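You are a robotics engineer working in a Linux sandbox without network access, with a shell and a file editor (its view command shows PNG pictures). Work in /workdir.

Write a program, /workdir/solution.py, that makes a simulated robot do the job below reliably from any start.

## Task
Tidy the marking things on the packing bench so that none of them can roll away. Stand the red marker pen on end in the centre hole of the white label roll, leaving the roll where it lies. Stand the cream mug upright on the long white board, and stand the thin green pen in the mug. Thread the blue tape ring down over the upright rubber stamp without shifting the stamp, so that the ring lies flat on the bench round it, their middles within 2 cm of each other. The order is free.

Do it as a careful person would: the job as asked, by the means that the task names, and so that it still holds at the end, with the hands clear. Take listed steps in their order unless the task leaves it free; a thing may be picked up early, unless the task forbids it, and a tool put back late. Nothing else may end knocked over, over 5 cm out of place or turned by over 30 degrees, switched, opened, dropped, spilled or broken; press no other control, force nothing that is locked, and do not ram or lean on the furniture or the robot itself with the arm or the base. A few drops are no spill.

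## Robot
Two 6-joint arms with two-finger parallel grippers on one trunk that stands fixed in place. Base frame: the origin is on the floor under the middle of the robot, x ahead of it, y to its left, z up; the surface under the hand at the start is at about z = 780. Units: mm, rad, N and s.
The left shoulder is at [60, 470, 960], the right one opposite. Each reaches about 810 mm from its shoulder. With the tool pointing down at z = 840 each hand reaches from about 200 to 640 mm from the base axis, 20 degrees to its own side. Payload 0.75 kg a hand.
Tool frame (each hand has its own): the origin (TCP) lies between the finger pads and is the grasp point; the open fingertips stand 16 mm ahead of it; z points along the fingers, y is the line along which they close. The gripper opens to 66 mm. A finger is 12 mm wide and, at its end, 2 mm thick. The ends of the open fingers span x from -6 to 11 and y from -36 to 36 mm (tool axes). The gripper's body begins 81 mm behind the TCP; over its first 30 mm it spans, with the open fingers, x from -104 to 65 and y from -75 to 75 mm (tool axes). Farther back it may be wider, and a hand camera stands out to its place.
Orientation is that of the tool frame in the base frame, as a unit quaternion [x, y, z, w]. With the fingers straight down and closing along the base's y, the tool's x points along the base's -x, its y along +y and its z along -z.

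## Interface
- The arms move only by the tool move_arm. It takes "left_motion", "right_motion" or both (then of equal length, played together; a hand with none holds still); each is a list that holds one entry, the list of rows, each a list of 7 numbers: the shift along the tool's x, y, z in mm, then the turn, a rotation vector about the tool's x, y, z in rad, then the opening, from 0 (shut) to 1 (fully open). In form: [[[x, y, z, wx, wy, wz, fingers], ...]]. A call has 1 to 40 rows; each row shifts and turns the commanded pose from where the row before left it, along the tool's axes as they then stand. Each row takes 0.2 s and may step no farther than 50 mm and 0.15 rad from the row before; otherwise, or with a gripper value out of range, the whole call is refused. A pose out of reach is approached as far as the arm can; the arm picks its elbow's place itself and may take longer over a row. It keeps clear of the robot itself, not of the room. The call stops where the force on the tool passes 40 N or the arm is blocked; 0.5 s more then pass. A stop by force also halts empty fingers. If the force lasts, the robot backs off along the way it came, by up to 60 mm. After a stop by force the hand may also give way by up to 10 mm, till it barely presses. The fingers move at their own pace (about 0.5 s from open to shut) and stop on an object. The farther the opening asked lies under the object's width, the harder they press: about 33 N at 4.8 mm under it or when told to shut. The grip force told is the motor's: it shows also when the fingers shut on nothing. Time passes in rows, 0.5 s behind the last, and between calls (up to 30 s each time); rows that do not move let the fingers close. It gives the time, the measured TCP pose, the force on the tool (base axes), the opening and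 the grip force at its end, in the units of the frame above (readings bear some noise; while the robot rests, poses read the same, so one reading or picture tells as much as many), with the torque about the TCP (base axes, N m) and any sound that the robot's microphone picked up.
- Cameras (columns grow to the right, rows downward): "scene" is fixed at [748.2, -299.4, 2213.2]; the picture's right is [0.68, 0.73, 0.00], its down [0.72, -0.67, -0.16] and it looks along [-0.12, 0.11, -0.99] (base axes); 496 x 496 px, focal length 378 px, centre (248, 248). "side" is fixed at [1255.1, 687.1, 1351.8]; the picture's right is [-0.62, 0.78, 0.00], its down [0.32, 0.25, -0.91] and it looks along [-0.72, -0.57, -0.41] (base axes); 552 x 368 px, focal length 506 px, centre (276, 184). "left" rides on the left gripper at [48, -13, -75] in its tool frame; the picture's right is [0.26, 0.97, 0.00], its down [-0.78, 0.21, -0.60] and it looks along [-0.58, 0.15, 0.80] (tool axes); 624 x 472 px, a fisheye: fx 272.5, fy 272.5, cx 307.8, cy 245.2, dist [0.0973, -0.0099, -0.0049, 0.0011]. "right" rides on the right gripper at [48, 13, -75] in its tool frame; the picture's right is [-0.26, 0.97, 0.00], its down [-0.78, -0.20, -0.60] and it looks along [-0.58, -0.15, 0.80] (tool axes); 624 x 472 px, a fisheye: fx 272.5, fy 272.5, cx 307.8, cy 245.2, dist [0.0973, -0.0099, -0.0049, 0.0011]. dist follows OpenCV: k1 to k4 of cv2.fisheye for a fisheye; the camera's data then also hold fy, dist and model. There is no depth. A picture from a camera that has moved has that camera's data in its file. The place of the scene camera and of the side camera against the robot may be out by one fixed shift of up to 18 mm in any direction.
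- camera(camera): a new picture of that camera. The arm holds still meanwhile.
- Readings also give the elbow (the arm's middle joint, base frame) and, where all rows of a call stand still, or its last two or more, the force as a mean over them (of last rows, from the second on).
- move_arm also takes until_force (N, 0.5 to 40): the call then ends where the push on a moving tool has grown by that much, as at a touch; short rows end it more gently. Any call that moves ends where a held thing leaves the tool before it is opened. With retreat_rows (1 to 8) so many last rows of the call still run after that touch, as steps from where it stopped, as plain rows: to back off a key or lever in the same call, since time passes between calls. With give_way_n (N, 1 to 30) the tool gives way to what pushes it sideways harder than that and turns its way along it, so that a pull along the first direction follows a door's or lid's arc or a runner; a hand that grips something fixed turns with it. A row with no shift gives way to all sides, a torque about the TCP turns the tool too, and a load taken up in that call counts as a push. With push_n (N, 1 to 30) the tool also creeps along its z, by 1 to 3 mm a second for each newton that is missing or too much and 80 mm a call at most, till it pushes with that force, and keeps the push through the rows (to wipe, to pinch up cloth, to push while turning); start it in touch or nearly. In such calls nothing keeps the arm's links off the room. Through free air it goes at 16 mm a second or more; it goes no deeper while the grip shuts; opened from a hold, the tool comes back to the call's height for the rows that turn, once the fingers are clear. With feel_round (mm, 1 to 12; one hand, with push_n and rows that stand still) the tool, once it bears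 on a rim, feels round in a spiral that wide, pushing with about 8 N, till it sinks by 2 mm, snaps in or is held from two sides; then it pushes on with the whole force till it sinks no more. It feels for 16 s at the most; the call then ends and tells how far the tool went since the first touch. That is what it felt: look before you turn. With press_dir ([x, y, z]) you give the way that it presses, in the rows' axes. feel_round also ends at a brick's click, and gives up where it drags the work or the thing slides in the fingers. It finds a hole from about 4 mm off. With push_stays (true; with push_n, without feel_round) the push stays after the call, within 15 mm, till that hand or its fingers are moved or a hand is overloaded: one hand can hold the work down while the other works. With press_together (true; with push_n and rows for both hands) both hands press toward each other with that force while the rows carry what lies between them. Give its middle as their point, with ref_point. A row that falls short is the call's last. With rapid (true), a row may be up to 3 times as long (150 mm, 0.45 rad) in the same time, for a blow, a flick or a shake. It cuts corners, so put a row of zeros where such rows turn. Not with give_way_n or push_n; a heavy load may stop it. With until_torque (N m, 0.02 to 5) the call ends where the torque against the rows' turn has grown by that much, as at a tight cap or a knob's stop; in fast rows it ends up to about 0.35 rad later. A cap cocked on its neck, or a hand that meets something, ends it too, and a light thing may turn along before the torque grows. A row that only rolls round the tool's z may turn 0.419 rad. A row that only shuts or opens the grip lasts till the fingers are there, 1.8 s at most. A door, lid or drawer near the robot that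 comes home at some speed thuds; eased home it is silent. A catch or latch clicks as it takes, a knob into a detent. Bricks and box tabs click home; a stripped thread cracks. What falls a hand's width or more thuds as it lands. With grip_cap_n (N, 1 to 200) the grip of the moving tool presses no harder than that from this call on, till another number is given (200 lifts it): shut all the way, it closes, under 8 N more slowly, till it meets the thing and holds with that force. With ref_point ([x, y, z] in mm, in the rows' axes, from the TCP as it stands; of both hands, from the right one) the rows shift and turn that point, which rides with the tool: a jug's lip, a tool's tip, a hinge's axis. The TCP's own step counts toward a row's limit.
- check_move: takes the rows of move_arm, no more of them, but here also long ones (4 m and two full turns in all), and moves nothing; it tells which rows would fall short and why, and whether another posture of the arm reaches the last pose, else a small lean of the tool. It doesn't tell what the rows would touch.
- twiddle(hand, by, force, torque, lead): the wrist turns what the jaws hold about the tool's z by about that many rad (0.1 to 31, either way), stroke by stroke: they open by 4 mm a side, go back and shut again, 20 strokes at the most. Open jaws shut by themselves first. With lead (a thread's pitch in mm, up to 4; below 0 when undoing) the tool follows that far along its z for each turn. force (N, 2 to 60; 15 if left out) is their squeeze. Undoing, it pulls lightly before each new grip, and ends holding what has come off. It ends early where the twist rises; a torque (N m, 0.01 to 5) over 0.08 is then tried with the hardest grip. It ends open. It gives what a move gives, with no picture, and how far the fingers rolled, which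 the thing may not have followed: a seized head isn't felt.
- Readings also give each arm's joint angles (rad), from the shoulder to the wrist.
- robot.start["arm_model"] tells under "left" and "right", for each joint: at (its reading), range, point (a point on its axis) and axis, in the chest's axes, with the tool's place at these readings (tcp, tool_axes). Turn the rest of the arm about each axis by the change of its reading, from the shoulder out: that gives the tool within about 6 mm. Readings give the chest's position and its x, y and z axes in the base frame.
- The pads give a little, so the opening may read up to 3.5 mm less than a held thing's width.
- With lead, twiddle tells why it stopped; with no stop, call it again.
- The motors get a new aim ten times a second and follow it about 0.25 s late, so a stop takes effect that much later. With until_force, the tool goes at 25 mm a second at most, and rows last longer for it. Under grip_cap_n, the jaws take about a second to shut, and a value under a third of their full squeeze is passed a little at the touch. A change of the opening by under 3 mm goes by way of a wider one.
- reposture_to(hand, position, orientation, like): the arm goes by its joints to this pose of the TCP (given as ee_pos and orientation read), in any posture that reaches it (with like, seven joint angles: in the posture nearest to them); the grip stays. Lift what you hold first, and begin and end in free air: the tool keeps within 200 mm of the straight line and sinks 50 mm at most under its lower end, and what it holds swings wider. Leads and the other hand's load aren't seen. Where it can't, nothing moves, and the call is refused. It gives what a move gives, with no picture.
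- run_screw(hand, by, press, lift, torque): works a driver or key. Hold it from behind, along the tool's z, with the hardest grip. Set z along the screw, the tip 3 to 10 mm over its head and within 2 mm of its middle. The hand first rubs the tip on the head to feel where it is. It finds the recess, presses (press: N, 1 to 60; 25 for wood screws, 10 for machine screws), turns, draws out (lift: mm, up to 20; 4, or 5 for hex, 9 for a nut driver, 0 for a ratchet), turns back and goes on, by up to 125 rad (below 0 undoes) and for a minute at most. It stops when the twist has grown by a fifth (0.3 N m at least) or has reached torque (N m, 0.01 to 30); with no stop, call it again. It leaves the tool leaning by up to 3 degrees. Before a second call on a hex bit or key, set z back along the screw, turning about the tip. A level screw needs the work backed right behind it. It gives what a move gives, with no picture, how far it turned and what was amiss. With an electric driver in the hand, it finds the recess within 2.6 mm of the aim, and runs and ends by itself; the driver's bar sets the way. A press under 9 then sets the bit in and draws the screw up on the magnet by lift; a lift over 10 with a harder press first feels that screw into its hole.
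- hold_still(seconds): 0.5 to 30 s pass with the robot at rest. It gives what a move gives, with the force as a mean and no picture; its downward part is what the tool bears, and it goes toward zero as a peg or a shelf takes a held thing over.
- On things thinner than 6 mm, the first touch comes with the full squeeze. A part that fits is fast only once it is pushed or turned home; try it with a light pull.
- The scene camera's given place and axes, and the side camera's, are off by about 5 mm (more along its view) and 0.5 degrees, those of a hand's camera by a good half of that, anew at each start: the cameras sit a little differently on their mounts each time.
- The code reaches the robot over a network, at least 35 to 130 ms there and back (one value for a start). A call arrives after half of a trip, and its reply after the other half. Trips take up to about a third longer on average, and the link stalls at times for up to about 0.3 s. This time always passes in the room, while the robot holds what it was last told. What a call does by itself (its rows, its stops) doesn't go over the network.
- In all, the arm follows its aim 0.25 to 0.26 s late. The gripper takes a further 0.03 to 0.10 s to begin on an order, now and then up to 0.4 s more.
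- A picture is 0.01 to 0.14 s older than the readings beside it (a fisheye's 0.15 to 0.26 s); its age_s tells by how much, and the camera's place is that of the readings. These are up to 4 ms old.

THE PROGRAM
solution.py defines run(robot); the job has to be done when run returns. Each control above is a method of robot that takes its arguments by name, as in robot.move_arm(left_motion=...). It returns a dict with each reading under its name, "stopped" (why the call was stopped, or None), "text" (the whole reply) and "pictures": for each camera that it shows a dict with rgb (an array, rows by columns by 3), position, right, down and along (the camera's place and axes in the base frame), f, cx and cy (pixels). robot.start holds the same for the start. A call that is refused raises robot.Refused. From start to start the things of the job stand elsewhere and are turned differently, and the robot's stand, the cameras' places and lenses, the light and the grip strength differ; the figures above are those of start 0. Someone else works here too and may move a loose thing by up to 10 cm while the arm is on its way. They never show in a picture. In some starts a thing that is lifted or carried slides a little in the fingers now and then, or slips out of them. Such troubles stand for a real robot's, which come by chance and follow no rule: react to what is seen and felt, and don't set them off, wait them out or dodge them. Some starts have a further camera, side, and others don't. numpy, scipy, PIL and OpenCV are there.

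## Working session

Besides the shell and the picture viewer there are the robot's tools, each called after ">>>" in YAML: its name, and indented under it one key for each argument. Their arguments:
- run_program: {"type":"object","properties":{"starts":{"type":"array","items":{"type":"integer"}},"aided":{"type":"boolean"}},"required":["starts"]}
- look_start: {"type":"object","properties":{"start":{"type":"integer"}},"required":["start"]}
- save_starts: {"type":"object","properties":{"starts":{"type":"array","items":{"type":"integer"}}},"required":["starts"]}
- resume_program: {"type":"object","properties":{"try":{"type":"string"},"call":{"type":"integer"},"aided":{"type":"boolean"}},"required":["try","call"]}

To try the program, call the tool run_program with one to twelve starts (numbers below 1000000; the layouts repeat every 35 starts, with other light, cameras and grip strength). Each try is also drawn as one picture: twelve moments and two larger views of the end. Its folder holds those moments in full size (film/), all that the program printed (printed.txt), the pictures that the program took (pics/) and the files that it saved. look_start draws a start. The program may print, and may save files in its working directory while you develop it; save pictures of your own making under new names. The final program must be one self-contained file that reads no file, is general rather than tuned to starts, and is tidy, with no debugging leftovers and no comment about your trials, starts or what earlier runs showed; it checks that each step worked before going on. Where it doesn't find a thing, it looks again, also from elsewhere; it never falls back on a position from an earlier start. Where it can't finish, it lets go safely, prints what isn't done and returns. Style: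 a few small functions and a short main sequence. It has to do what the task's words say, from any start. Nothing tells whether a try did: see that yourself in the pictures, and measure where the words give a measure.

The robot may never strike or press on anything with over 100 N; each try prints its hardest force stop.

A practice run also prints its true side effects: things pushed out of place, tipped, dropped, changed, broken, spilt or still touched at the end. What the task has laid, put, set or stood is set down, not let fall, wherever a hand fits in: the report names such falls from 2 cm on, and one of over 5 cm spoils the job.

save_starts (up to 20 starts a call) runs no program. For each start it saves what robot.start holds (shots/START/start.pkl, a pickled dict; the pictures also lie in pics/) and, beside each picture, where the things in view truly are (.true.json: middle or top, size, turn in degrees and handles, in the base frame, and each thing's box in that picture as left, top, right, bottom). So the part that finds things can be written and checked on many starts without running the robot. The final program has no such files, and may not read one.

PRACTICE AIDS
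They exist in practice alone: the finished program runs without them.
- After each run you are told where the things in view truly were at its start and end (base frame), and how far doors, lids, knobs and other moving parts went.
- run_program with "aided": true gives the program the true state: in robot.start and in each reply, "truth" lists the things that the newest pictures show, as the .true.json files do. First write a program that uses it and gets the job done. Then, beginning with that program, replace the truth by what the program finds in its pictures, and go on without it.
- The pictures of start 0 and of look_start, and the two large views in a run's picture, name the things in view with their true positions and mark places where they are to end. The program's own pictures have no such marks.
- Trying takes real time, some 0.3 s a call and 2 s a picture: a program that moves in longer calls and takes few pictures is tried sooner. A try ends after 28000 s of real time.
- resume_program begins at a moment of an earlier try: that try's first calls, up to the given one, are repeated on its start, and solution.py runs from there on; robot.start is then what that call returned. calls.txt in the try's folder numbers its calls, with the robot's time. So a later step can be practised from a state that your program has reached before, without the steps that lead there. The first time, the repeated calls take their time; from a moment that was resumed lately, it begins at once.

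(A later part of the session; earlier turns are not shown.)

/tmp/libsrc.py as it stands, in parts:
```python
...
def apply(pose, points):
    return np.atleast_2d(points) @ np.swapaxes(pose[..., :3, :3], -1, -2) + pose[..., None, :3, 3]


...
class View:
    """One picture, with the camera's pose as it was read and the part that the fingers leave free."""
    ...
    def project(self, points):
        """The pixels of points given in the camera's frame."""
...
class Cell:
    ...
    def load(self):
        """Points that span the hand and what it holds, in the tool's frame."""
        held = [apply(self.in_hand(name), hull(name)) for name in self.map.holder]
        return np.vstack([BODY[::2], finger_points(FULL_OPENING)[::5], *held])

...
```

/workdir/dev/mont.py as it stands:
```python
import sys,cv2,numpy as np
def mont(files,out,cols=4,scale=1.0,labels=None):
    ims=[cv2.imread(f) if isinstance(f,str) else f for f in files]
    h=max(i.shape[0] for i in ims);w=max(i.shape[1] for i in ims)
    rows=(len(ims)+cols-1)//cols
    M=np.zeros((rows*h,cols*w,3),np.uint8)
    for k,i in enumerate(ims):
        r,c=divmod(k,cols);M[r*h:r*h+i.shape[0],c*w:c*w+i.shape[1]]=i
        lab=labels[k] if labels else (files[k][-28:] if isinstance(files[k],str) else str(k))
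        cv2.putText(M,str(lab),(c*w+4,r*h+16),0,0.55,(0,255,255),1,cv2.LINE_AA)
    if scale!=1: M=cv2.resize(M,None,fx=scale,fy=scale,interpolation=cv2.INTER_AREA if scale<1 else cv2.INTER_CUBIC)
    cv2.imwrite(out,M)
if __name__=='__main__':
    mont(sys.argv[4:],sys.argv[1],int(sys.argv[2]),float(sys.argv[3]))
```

>>> run_program:
  starts: [2000,2001,2002,2003,2004,2005,2006,2007,2008,2009,2010,2011]

```text
start 2000: the program ran to its end; ended at 242 s after 111 calls; force stops 0; side effects: none; picture: runs/052_start2000/film.png
truly, at the start (base frame, mm): marker pen middle [253.0, 153.0, 789.0], turned 110.0 degrees; large label roll middle [366.0, 84.0, 801.0], turned -74.0 degrees; mug middle [329.0, 400.0, 827.0], turned -153.0 degrees; stop board middle [743.0, 168.0, 789.0], turned -167.0 degrees; pen middle [295.0, -26.0, 785.0], turned -3.0 degrees; masking tape middle [371.0, -296.0, 792.0], turned -25.0 degrees; packing bench top top [550.0, -390.0, 780.0], turned -90.0 degrees; backing paper strip middle [485.0, 50.0, 780.0], its own corners [[457.0, 132.0, 780.0], [484.0, -36.0, 781.0], [513.0, -32.0, 781.0], [487.0, 136.0, 780.0]], 100% lying open; rubber stamp middle [542.0, -123.0, 819.0], turned -90.0 degrees
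truly, at the end (base frame, mm): marker pen middle [363.0, 89.0, 847.0], turned -112.0 degrees; large label roll middle [365.0, 85.0, 801.0], turned -74.0 degrees; mug middle [713.0, 264.0, 845.0], turned -72.0 degrees; stop board middle [743.0, 168.0, 789.0], turned -167.0 degrees; pen middle [694.0, 297.0, 871.0], turned -40.0 degrees; masking tape middle [540.0, -123.0, 792.0], turned -59.0 degrees; packing bench top top [550.0, -390.0, 780.0], turned -90.0 degrees
truly, parts that move: bulb box flap turns from 0 (shut) to 150 (open) degrees: 0 at the start, 0 to 0 on the way, 0 at the end; bulb box flap turns from 0 (shut) to 150 (open) degrees: 0 at the start, 0 to 0 on the way, 0 at the end; bulb box flap turns from 0 (shut) to 150 (open) degrees: 0 at the start, 0 to 0 on the way, 0 at the end; bulb box flap turns from 0 (shut) to 150 (open) degrees: 0 at the start, 0 to 0 on the way, 0 at the end; bulb box flap turns from 0 (shut) to 150 (open) degrees: 0 at the start, 0 to 0 on the way, 0 at the end

start 2001: the program ran to its end; ended at 226 s after 107 calls; force stops 0; side effects: none; picture: runs/052_start2001/film.png
truly, at the start (base frame, mm): marker pen middle [350.0, 209.0, 789.0], turned 42.0 degrees; large label roll middle [410.0, 100.0, 801.0], turned -90.0 degrees; mug middle [476.0, 348.0, 827.0], turned -90.0 degrees; stop board middle [770.0, 193.0, 789.0], turned -69.0 degrees; pen middle [325.0, 25.0, 785.0], turned -83.0 degrees; masking tape middle [286.0, -245.0, 792.0], turned -78.0 degrees; packing bench top top [550.0, -390.0, 780.0], turned -90.0 degrees; rubber stamp middle [269.0, -61.0, 819.0], turned -90.0 degrees; backing paper strip middle [485.0, 50.0, 780.0], its own corners [[457.0, 132.0, 780.0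], [484.0, -36.0, 781.0], [513.0, -32.0, 781.0], [487.0, 136.0, 780.0]], 100% lying open
truly, at the end (base frame, mm): marker pen middle [407.0, 102.0, 847.0], turned -116.0 degrees; large label roll middle [410.0, 100.0, 801.0], turned -90.0 degrees; mug middle [669.0, 147.0, 844.0], turned -30.0 degrees; stop board middle [770.0, 193.0, 789.0], turned -69.0 degrees; pen middle [647.0, 153.0, 862.0], turned 6.0 degrees; masking tape middle [270.0, -62.0, 792.0], turned -42.0 degrees; packing bench top top [550.0, -390.0, 780.0], turned -90.0 degrees
truly, parts that move: bulb box flap turns from 0 (shut) to 150 (open) degrees: 0 at the start, 0 to 0 on the way, 0 at the end; bulb box flap turns from 0 (shut) to 150 (open) degrees: 0 at the start, 0 to 0 on the way, 0 at the end; bulb box flap turns from 0 (shut) to 150 (open) degrees: 0 at the start, 0 to 0 on the way, 0 at the end; bulb box flap turns from 0 (shut) to 150 (open) degrees: 0 at the start, 0 to 0 on the way, 0 at the end

start 2002: the program ran to its end; ended at 217 s after 104 calls; force stops 0; side effects: none; picture: runs/052_start2002/film.png
truly, at the start (base frame, mm): marker pen middle [384.0, 307.0, 789.0], turned 178.0 degrees; large label roll middle [457.0, 123.0, 801.0], turned -180.0 degrees; mug middle [531.0, 475.0, 827.0], turned 164.0 degrees; stop board middle [773.0, 209.0, 789.0], turned 11.0 degrees; pen middle [337.0, 59.0, 785.0], turned -46.0 degrees; masking tape middle [362.0, -267.0, 792.0], turned 99.0 degrees; packing bench top top [600.0, -340.0, 780.0], turned -90.0 degrees; rubber stamp middle [356.0, -54.0, 819.0], turned -90.0 degrees; backing paper strip middle [535.0, 100.0, 780.0], its own corners [[507.0, 182.0, 780.0], [534.0, 14.0,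 781.0], [563.0, 18.0, 781.0], [537.0, 186.0, 780.0]], 100% lying open
truly, at the end (base frame, mm): marker pen middle [456.0, 125.0, 847.0], turned -100.0 degrees; large label roll middle [457.0, 123.0, 801.0], turned -180.0 degrees; mug middle [743.0, 340.0, 845.0], turned 73.0 degrees; stop board middle [773.0, 209.0, 789.0], turned 11.0 degrees; pen middle [719.0, 312.0, 871.0], turned 38.0 degrees; masking tape middle [356.0, -54.0, 792.0], turned 135.0 degrees; packing bench top top [600.0, -340.0, 780.0], turned -90.0 degrees
truly, parts that move: bulb box flap turns from 0 (shut) to 150 (open) degrees: 0 at the start, 0 to 0 on the way, 0 at the end; bulb box flap turns from 0 (shut) to 150 (open) degrees: 0 at the start, 0 to 0 on the way, 0 at the end; bulb box flap turns from 0 (shut) to 150 (open) degrees: 0 at the start, 0 to 0 on the way, 0 at the end

start 2003: the program ran to its end; ended at 235 s after 106 calls; force stops 1, the hardest at 40 N; side effects: none; picture: runs/052_start2003/film.png
truly, at the start (base frame, mm): marker pen middle [235.0, 248.0, 789.0], turned 91.0 degrees; large label roll middle [394.0, 68.0, 801.0], turned 89.0 degrees; mug middle [438.0, 326.0, 827.0], turned -12.0 degrees; stop board middle [737.0, 160.0, 789.0], turned -171.0 degrees; pen middle [270.0, 76.0, 785.0], turned 148.0 degrees; masking tape middle [314.0, -158.0, 792.0], turned -7.0 degrees; packing bench top top [550.0, -390.0, 780.0], turned -90.0 degrees; rubber stamp middle [427.0, -49.0, 819.0], turned -90.0 degrees; backing paper strip middle [485.0, 50.0, 780.0], its own corners [[457.0, 132.0, 780.0], [484.0, -36.0, 781.0], [513.0, -32.0, 781.0], [487.0, 136.0, 780.0]], 100% lying open
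truly, at the end (base frame, mm): marker pen middle [393.0, 71.0, 847.0], turned -116.0 degrees; large label roll middle [394.0, 68.0, 801.0], turned 89.0 degrees; mug middle [719.0, 291.0, 845.0], turned 66.0 degrees; stop board middle [737.0, 160.0, 789.0], turned -171.0 degrees; pen middle [718.0, 256.0, 869.0], turned -55.0 degrees; masking tape middle [428.0, -48.0, 792.0], turned -42.0 degrees; packing bench top top [550.0, -390.0, 780.0], turned -90.0 degrees; paper scrap middle [469.0, -768.0, 780.0], turned -90.0 degrees
truly, parts that move: bulb box flap turns from 0 (shut) to 150 (open) degrees: 0 at the start, 0 to 0 on the way, 0 at the end; bulb box flap turns from 0 (shut) to 150 (open) degrees: 0 at the start, 0 to 0 on the way, 0 at the end; bulb box flap turns from 0 (shut) to 150 (open) degrees: 0 at the start, 0 to 0 on the way, 0 at the end

start 2004: the program ran to its end; ended at 299 s after 134 calls; force stops 0; side effects: none; picture: runs/052_start2004/film.png
truly, at the start (base frame, mm): marker pen middle [339.0, 114.0, 789.0], turned -87.0 degrees; large label roll middle [410.0, 100.0, 801.0], turned -90.0 degrees; mug middle [275.0, 420.0, 827.0], turned 167.0 degrees; stop board middle [732.0, 127.0, 789.0], turned 150.0 degrees; pen middle [255.0, -4.0, 785.0], turned 87.0 degrees; masking tape middle [304.0, -269.0, 792.0], turned 167.0 degrees; packing bench top top [550.0, -390.0, 780.0], turned -90.0 degrees; rubber stamp middle [414.0, -161.0, 819.0], turned -90.0 degrees; backing paper strip middle [485.0, 50.0, 780.0], its own corners [[457.0, 132.0, 780.0], [484.0, -36.0, 781.0], [513.0, -32.0, 781.0], [487.0, 136.0, 780.0]], 100% lying open
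truly, at the end (base frame, mm): marker pen middle [414.0, 103.0, 847.0], turned -116.0 degrees; large label roll middle [412.0, 101.0, 801.0], turned -90.0 degrees; mug middle [720.0, 106.0, 844.0], turned 4.0 degrees; stop board middle [732.0, 127.0, 789.0], turned 150.0 degrees; pen middle [685.0, 114.0, 869.0], turned 155.0 degrees; masking tape middle [415.0, -161.0, 792.0], turned -157.0 degrees; packing bench top top [550.0, -390.0, 780.0], turned -90.0 degrees
truly, parts that move: bulb box flap turns from 0 (shut) to 150 (open) degrees: 0 at the start, 0 to 0 on the way, 0 at the end; bulb box flap turns from 0 (shut) to 150 (open) degrees: 0 at the start, 0 to 0 on the way, 0 at the end; bulb box flap turns from 0 (shut) to 150 (open) degrees: 0 at the start, 0 to 0 on the way, 0 at the end; bulb box flap turns from 0 (shut) to 150 (open) degrees: 0 at the start, 0 to 0 on the way, 0 at the end

start 2005: the program ran to its end; ended at 228 s after 104 calls; force stops 0; side effects: none; picture: runs/052_start2005/film.png
truly, at the start (base frame, mm): marker pen middle [295.0, 184.0, 789.0], turned -141.0 degrees; large label roll middle [403.0, 70.0, 801.0], turned -92.0 degrees; mug middle [421.0, 394.0, 827.0], turned -150.0 degrees; stop board middle [701.0, 106.0, 788.0], turned -161.0 degrees; pen middle [274.0, 26.0, 785.0], turned -61.0 degrees; masking tape middle [450.0, -197.0, 792.0], turned 94.0 degrees; packing bench top top [550.0, -390.0, 780.0], turned -90.0 degrees; rubber stamp middle [400.0, -59.0, 819.0], turned -90.0 degrees; backing paper strip middle [485.0, 50.0, 780.0], its own corners [[457.0, 132.0, 780.0], [484.0, -36.0, 781.0], [513.0, -32.0, 781.0], [487.0, 136.0, 780.0]], 100% lying open
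truly, at the end (base frame, mm): marker pen middle [402.0, 72.0, 847.0], turned -113.0 degrees; large label roll middle [403.0, 70.0, 801.0], turned -92.0 degrees; mug middle [657.0, 197.0, 843.0], turned -89.0 degrees; stop board middle [701.0, 106.0, 788.0], turned -161.0 degrees; pen middle [665.0, 237.0, 870.0], turned -116.0 degrees; masking tape middle [401.0, -59.0, 792.0], turned 124.0 degrees; packing bench top top [550.0, -390.0, 780.0], turned -90.0 degrees
truly, parts that move: bulb box flap turns from 0 (shut) to 150 (open) degrees: 0 at the start, 0 to 0 on the way, 0 at the end; bulb box flap turns from 0 (shut) to 150 (open) degrees: 0 at the start, 0 to 0 on the way, 0 at the end; bulb box flap turns from 0 (shut) to 150 (open) degrees: 0 at the start, 0 to 0 on the way, 0 at the end; bulb box flap turns from 0 (shut) to 150 (open) degrees: 0 at the start, 0 to 0 on the way, 0 at the end

start 2006: the program ran to its end; ended at 295 s after 130 calls; force stops 0; side effects: none; picture: runs/052_start2006/film.png
truly, at the start (base frame, mm): marker pen middle [263.0, 143.0, 789.0], turned 37.0 degrees; large label roll middle [365.0, -7.0, 801.0], turned 36.0 degrees; mug middle [338.0, 316.0, 827.0], turned 136.0 degrees; stop board middle [701.0, 49.0, 789.0], turned -161.0 degrees; pen middle [269.0, -205.0, 785.0], turned 142.0 degrees; masking tape middle [394.0, -397.0, 792.0], turned -74.0 degrees; packing bench top top [550.0, -490.0, 780.0], turned -90.0 degrees; backing paper strip middle [485.0, -50.0, 780.0], its own corners [[457.0, 32.0, 780.0], [483.0, -136.0, 781.0], [513.0, -132.0, 781.0], [487.0, 36.0, 780.0]], 100% lying open; rubber stamp middle [504.0, -234.0, 819.0], turned -90.0 degrees
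truly, at the end (base frame, mm): marker pen middle [366.0, -4.0, 847.0], turned -114.0 degrees; large label roll middle [365.0, -7.0, 801.0], turned 36.0 degrees; mug middle [672.0, 162.0, 845.0], turned 15.0 degrees; stop board middle [701.0, 49.0, 789.0], turned -161.0 degrees; pen middle [666.0, 136.0, 871.0], turned -67.0 degrees; masking tape middle [505.0, -234.0, 792.0], turned -48.0 degrees; packing bench top top [550.0, -490.0, 780.0], turned -90.0 degrees; cartoner's emergency stop middle [615.0, 770.0, 828.0], slid to 0.0 (shut 0.0, open 8.0)
truly, parts that move: bulb box flap turns from 0 (shut) to 150 (open) degrees: 0 at the start, 0 to 0 on the way, 0 at the end; bulb box flap turns from 0 (shut) to 150 (open) degrees: 0 at the start, 0 to 0 on the way, 0 at the end; bulb box flap turns from 0 (shut) to 150 (open) degrees: 0 at the start, 0 to 0 on the way, 0 at the end; cartoner's emergency stop slides from 0 (shut) to 8 (open) mm: 0 at the start, 0 to 0 on the way, 0 at the end; bulb box flap turns from 0 (shut) to 150 (open) degrees: 0 at the start, 0 to 0 on the way, 0 at the end; bulb box flap turns from 0 (shut) to 150 (open) degrees: 0 at the start, 0 to 0 on the way, 0 at the end

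start 2007: the program ran to its end; ended at 222 s after 107 calls; force stops 0; side effects: none; picture: runs/052_start2007/film.png
truly, at the start (base frame, mm): marker pen middle [282.0, 205.0, 789.0], turned -73.0 degrees; large label roll middle [443.0, 42.0, 801.0], turned 105.0 degrees; mug middle [406.0, 376.0, 827.0], turned 75.0 degrees; stop board middle [719.0, 196.0, 789.0], turned -90.0 degrees; pen middle [310.0, -82.0, 785.0], turned 1.0 degrees; masking tape middle [398.0, -379.0, 792.0], turned -107.0 degrees; packing bench top top [600.0, -440.0, 780.0], turned -90.0 degrees; rubber stamp middle [460.0, -92.0, 819.0], turned -90.0 degrees; backing paper strip middle [535.0, 0.0, 780.0], its own corners [[507.0, 82.0, 780.0], [534.0, -86.0, 781.0], [563.0, -82.0, 781.0], [537.0, 86.0, 780.0]], 100% lying open
truly, at the end (base frame, mm): marker pen middle [443.0, 44.0, 847.0], turned -89.0 degrees; large label roll middle [443.0, 42.0, 801.0], turned 105.0 degrees; mug middle [619.0, 189.0, 844.0], turned 0.0 degrees; stop board middle [719.0, 196.0, 789.0], turned -90.0 degrees; pen middle [623.0, 185.0, 870.0], turned 171.0 degrees; masking tape middle [461.0, -91.0, 792.0], turned -142.0 degrees; packing bench top top [600.0, -440.0, 780.0], turned -90.0 degrees

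start 2008: the program ran to its end; ended at 218 s after 106 calls; force stops 0; side effects: none; picture: runs/052_start2008/film.png
truly, at the start (base frame, mm): marker pen middle [282.0, 239.0, 789.0], turned -45.0 degrees; large label roll middle [410.0, 63.0, 801.0], turned 94.0 degrees; mug middle [422.0, 438.0, 827.0], turned -3.0 degrees; stop board middle [765.0, 217.0, 788.0], turned 83.0 degrees; pen middle [303.0, 49.0, 785.0], turned -97.0 degrees; masking tape middle [344.0, -207.0, 792.0], turned 34.0 degrees; packing bench top top [550.0, -390.0, 780.0], turned -90.0 degrees; rubber stamp middle [377.0, -84.0, 819.0], turned -90.0 degrees; backing paper strip middle [485.0, 50.0, 780.0], its own corners [[457.0, 132.0, 780.0], [484.0, -36.0, 781.0], [513.0, -32.0, 781.0], [487.0, 136.0, 780.0]], 100% lying open
truly, at the end (base frame, mm): marker pen middle [408.0, 66.0, 847.0], turned -117.0 degrees; large label roll middle [410.0, 63.0, 801.0], turned 94.0 degrees; mug middle [659.0, 246.0, 843.0], turned 54.0 degrees; stop board middle [765.0, 217.0, 788.0], turned 83.0 degrees; pen middle [642.0, 225.0, 861.0], turned 11.0 degrees; masking tape middle [378.0, -83.0, 792.0], turned 48.0 degrees; packing bench top top [550.0, -390.0, 780.0], turned -90.0 degrees
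truly, parts that move: bulb box flap turns from 0 (shut) to 150 (open) degrees: 0 at the start, 0 to 0 on the way, 0 at the end; bulb box flap turns from 0 (shut) to 150 (open) degrees: 0 at the start, 0 to 0 on the way, 0 at the end; bulb box flap turns from 0 (shut) to 150 (open) degrees: 0 at the start, 0 to 0 on the way, 0 at the end

start 2009: the program ran to its end; ended at 205 s after 102 calls; force stops 0; side effects: none; picture: runs/052_start2009/film.png
truly, at the start (base frame, mm): marker pen middle [300.0, 304.0, 789.0], turned 62.0 degrees; large label roll middle [409.0, 59.0, 801.0], turned 95.0 degrees; mug middle [468.0, 381.0, 827.0], turned -153.0 degrees; stop board middle [645.0, 138.0, 789.0], turned 177.0 degrees; pen middle [297.0, -48.0, 785.0], turned 71.0 degrees; masking tape middle [266.0, -299.0, 792.0], turned -28.0 degrees; packing bench top top [550.0, -390.0, 780.0], turned -90.0 degrees; rubber stamp middle [407.0, -131.0, 819.0], turned -90.0 degrees; backing paper strip middle [485.0, 50.0, 780.0], its own corners [[457.0, 132.0, 780.0], [484.0, -36.0, 781.0], [513.0, -32.0, 781.0], [487.0, 136.0, 780.0]], 100% lying open
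truly, at the end (base frame, mm): marker pen middle [409.0, 61.0, 847.0], turned -133.0 degrees; large label roll middle [409.0, 59.0, 801.0], turned 95.0 degrees; mug middle [663.0, 238.0, 845.0], turned -77.0 degrees; stop board middle [645.0, 138.0, 789.0], turned 177.0 degrees; pen middle [640.0, 240.0, 872.0], turned -151.0 degrees; masking tape middle [407.0, -133.0, 792.0], turned 22.0 degrees; packing bench top top [550.0, -390.0, 780.0], turned -90.0 degrees
truly, parts that move: bulb box flap turns from 0 (shut) to 150 (open) degrees: 0 at the start, 0 to 0 on the way, 0 at the end; bulb box flap turns from 0 (shut) to 150 (open) degrees: 0 at the start, 0 to 0 on the way, 0 at the end; bulb box flap turns from 0 (shut) to 150 (open) degrees: 0 at the start, 0 to 0 on the way, 0 at the end

start 2010: the program ran to its end; ended at 237 s after 111 calls; force stops 0; side effects: none; picture: runs/052_start2010/film.png
truly, at the start (base frame, mm): marker pen middle [391.0, 293.0, 789.0], turned 179.0 degrees; large label roll middle [429.0, 89.0, 801.0], turned 1.0 degrees; mug middle [521.0, 460.0, 827.0], turned 101.0 degrees; stop board middle [757.0, 177.0, 789.0], turned -128.0 degrees; pen middle [314.0, -55.0, 785.0], turned -40.0 degrees; masking tape middle [504.0, -226.0, 792.0], turned 164.0 degrees; packing bench top top [600.0, -390.0, 780.0], turned -90.0 degrees; rubber stamp middle [485.0, -107.0, 819.0], turned -90.0 degrees; backing paper strip middle [535.0, 50.0, 780.0], its own corners [[507.0, 132.0, 780.0], [534.0, -36.0, 781.0], [563.0, -32.0, 781.0], [537.0, 136.0, 780.0]], 100% lying open
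truly, at the end (base frame, mm): marker pen middle [429.0, 90.0, 847.0], turned -105.0 degrees; large label roll middle [429.0, 89.0, 801.0], turned 1.0 degrees; mug middle [682.0, 254.0, 845.0], turned 22.0 degrees; stop board middle [757.0, 177.0, 789.0], turned -128.0 degrees; pen middle [670.0, 226.0, 871.0], turned 106.0 degrees; masking tape middle [485.0, -107.0, 792.0], turned 159.0 degrees; packing bench top top [600.0, -390.0, 780.0], turned -90.0 degrees; paper scrap middle [519.0, -768.0, 780.0], turned -90.0 degrees
truly, parts that move: bulb box flap turns from 0 (shut) to 150 (open) degrees: 0 at the start, 0 to 0 on the way, 0 at the end

start 2011: the program ran to its end; ended at 227 s after 110 calls; force stops 0; side effects: none; picture: runs/052_start2011/film.png
truly, at the start (base frame, mm): marker pen middle [268.0, 275.0, 789.0], turned -115.0 degrees; large label roll middle [397.0, 49.0, 801.0], turned 90.0 degrees; mug middle [450.0, 226.0, 827.0], turned 162.0 degrees; stop board middle [737.0, 110.0, 788.0], turned 91.0 degrees; pen middle [296.0, 6.0, 785.0], turned 84.0 degrees; masking tape middle [334.0, -173.0, 792.0], turned 180.0 degrees; packing bench top top [550.0, -390.0, 780.0], turned -90.0 degrees; rubber stamp middle [358.0, -61.0, 819.0], turned -90.0 degrees; backing paper strip middle [485.0, 50.0, 780.0], its own corners [[457.0, 132.0, 780.0], [484.0, -36.0, 781.0], [513.0, -32.0, 781.0], [487.0, 136.0, 780.0]], 100% lying open
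truly, at the end (base frame, mm): marker pen middle [394.0, 50.0, 847.0], turned -109.0 degrees; large label roll middle [397.0, 49.0, 801.0], turned 90.0 degrees; mug middle [600.0, 121.0, 843.0], turned 163.0 degrees; stop board middle [737.0, 110.0, 788.0], turned 91.0 degrees; pen middle [638.0, 118.0, 869.0], turned 7.0 degrees; masking tape middle [358.0, -61.0, 792.0], turned -150.0 degrees; packing bench top top [550.0, -390.0, 780.0], turned -90.0 degrees
truly, parts that move: bulb box flap turns from 0 (shut) to 150 (open) degrees: 0 at the start, 0 to 0 on the way, 0 at the end; bulb box flap turns from 0 (shut) to 150 (open) degrees: 0 at the start, 0 to 0 on the way, 0 at the end; bulb box flap turns from 0 (shut) to 150 (open) degrees: 0 at the start, 0 to 0 on the way, 0 at the end; bulb box flap turns from 0 (shut) to 150 (open) degrees: 0 at the start, 0 to 0 on the way, 0 at the end
```

```bash
cd /workdir; for r in runs/052_*; do echo "$r: $(cat $r/printed.txt 2>/dev/null | cut -c1-170)"; done; grep -v "move_arm$\|camera$" runs/052_start2003/calls.txt; sed -n 10,50p runs/052_start2003/calls.txt | tr '\n' ';'; echo; ls runs/052_start2003/film; cd dev; cat > /tmp/e.py <<'EOF'
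from lib import *
T={2000:[(542,-123),(365,85),(708,282)],2001:[(269,-61),(410,100),(653,156)],2002:[(356,-54),(457,123),(738,322)],2003:[(427,-49),(394,68),(711,274)],2004:[(414,-161),(412,101),(702,105)],2005:[(400,-59),(403,70),(657,215)],2006:[(504,-234),(365,-7),(654,157)],2007:[(460,-92),(443,42),(600,189)],2008:[(377,-84),(410,63),(648,231)],2009:[(407,-131),(409,59),(659,256)],2010:[(485,-107),(429,89),(665,247)],2011:[(358,-61),(397,49),(618,116)]}
rows=[[],[],[]];labs=[[],[],[]]
for n,ps in T.items():
    fs=sorted(glob.glob(f'/workdir/runs/052_start{n}/pics/*_left.png')+glob.glob(f'/workdir/runs/052_start{n}/pics/*_right.png'))
    for k,p in enumerate(ps):
        P=np.r_[p,(810,840,870)[k]]
        for f in fs[::-1]:
            d=json.load(open(f[:-3]+'json'));d=d.get('camera',d) if isinstance(d.get('camera'),dict) else d
            d['rgb']=cv2.imread(f);v=View('left',d);q=apply(inv(v.read_pose),P)[0];px=v.project(q)
            if 190<norm(q)<350 and norm(px-[310,110])<95:
                h=int(105*d['f']/norm(q));rows[k].append(cv2.resize(cv2.getRectSubPix(d['rgb'],(2*h,2*h),tuple(map(float,px))),(155,155),interpolation=cv2.INTER_AREA));labs[k].append(str(n));break
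        else: rows[k].append(np.zeros((155,155,3),'u1'));labs[k].append(str(n))
mont(sum(rows,[]),'/workdir/view/end_check.png',12,1,sum(labs,[]))
EOF
PYTHONPATH=.:$PYTHONPATH python3 /tmp/e.py
```

```text
runs/052_start2000: 
runs/052_start2001: 
runs/052_start2002: 
runs/052_start2003: 
runs/052_start2004: 
runs/052_start2005: 
runs/052_start2006: 
runs/052_start2007: 
runs/052_start2008: 
runs/052_start2009: 
runs/052_start2010: 
runs/052_start2011: 
10 44.6 s move_arm;11 46.4 s move_arm;12 46.5 s camera;13 52.3 s move_arm;14 52.3 s camera;15 55.8 s move_arm;16 55.8 s camera;17 58.4 s move_arm;18 60.6 s move_arm;19 63.3 s move_arm;20 63.4 s camera;21 67.2 s move_arm;22 67.3 s camera;23 78.5 s move_arm;24 78.6 s camera;25 80.7 s move_arm;26 80.8 s camera;27 82.8 s move_arm;28 83.0 s camera;29 84.6 s move_arm;30 86.4 s move_arm;31 86.5 s camera;32 95.0 s move_arm;33 95.0 s camera;34 96.3 s camera;35 98.5 s move_arm;36 98.6 s camera;37 101.6 s move_arm;38 101.7 s camera;39 104.9 s move_arm;40 105.0 s camera;41 107.7 s move_arm;42 109.9 s move_arm;43 112.4 s move_arm;44 112.5 s camera;45 118.3 s move_arm;46 118.4 s camera;47 125.4 s move_arm;48 128.8 s move_arm;49 128.9 s camera;50 131.2 s move_arm;
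00_0s.png
01_37s.png
02_58s.png
03_79s.png
04_95s.png
05_102s.png
06_125s.png
07_141s.png
08_158s.png
09_183s.png
10_215s.png
11_235s.png
```

View /workdir/view/end_check.png

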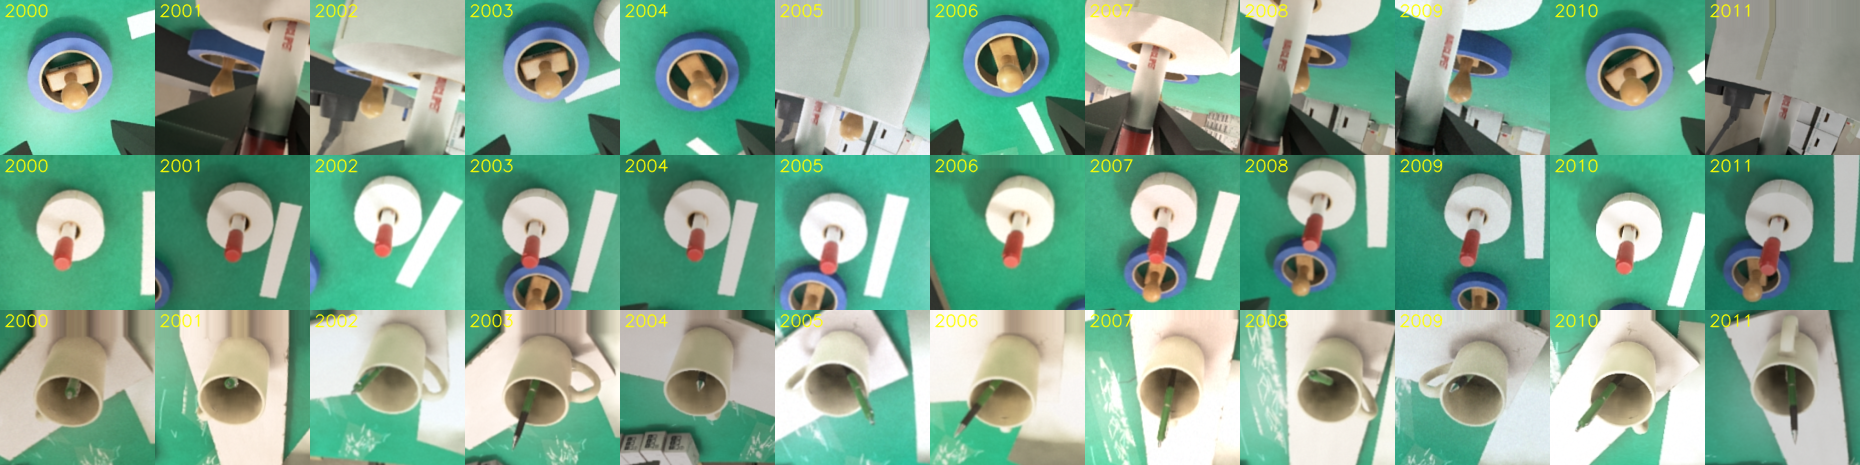

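```bash
cd /workdir/dev; cat > /tmp/e.py <<'EOF'
from lib import *
ims=[];labs=[]
for n,a,b in ((2004,13,60),(2006,13,37)):
    fs=sorted(glob.glob(f'/workdir/runs/052_start{n}/pics/*.png'))[a:b]
    ims+=[cv2.resize(cv2.imread(f)[:330,90:530],(160,120),interpolation=cv2.INTER_AREA) for f in fs];labs+=[f"{n%10}:{f.split('/')[-1][:5]}" for f in fs]
mont(ims,'/workdir/view/extra_calls.png',12,1,labs)
EOF
PYTHONPATH=.:$PYTHONPATH python3 /tmp/e.py; cd ..; cmp solution.py /tmp/final_v12.py && cmp solution.py runs/052_start2011/solution.py && echo "final file is the one that was run"; sed -n 51,106p runs/052_start2003/calls.txt | tr '\n' ';' | sed 's/ s move_arm/m/g; s/ s camera/c/g'
```

```text
final file is the one that was run
51 131.3c;52 133.2m;53 134.8m;54 134.9c;55 141.2m;56 143.0m;57 143.0c;58 146.5m;59 146.6c;60 148.7m;61 148.7c;62 151.6m;63 153.2m;64 155.8m;65 155.9c;66 158.0m;67 159.6m;68 159.7c;69 161.6m;70 161.6c;71 164.1m;72 166.7m;73 170.4m;74 170.4c;75 174.9m;76 175.0c;77 183.3m;78 187.0m;79 187.1c;80 189.2m;81 189.3c;82 191.3m;83 191.4c;84 192.6m;85 193.8m;86 195.4m;87 195.5c;88 204.7m;89 206.3m;90 206.3c;91 209.5m;92 209.5c;93 213.9m;94 215.5m;95 215.5c;96 217.6m;97 219.2m;98 219.2c;99 221.3m;100 223.2m;101 223.2c;102 225.1m;103 227.4m;104 230.8m;105 230.9c;106 234.9m;
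```

View /workdir/view/extra_calls.png

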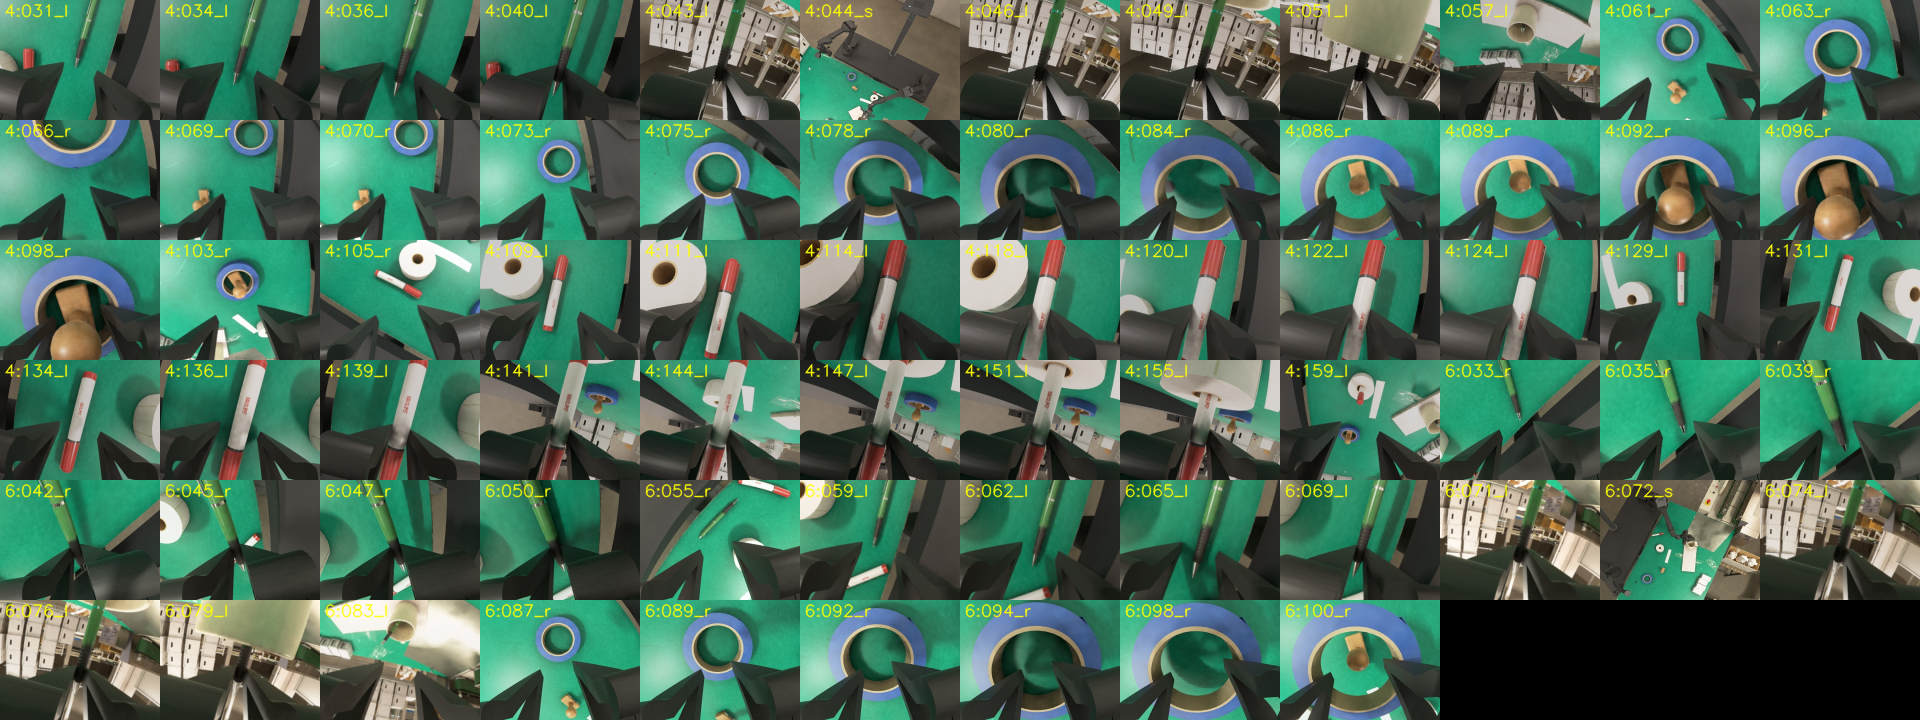

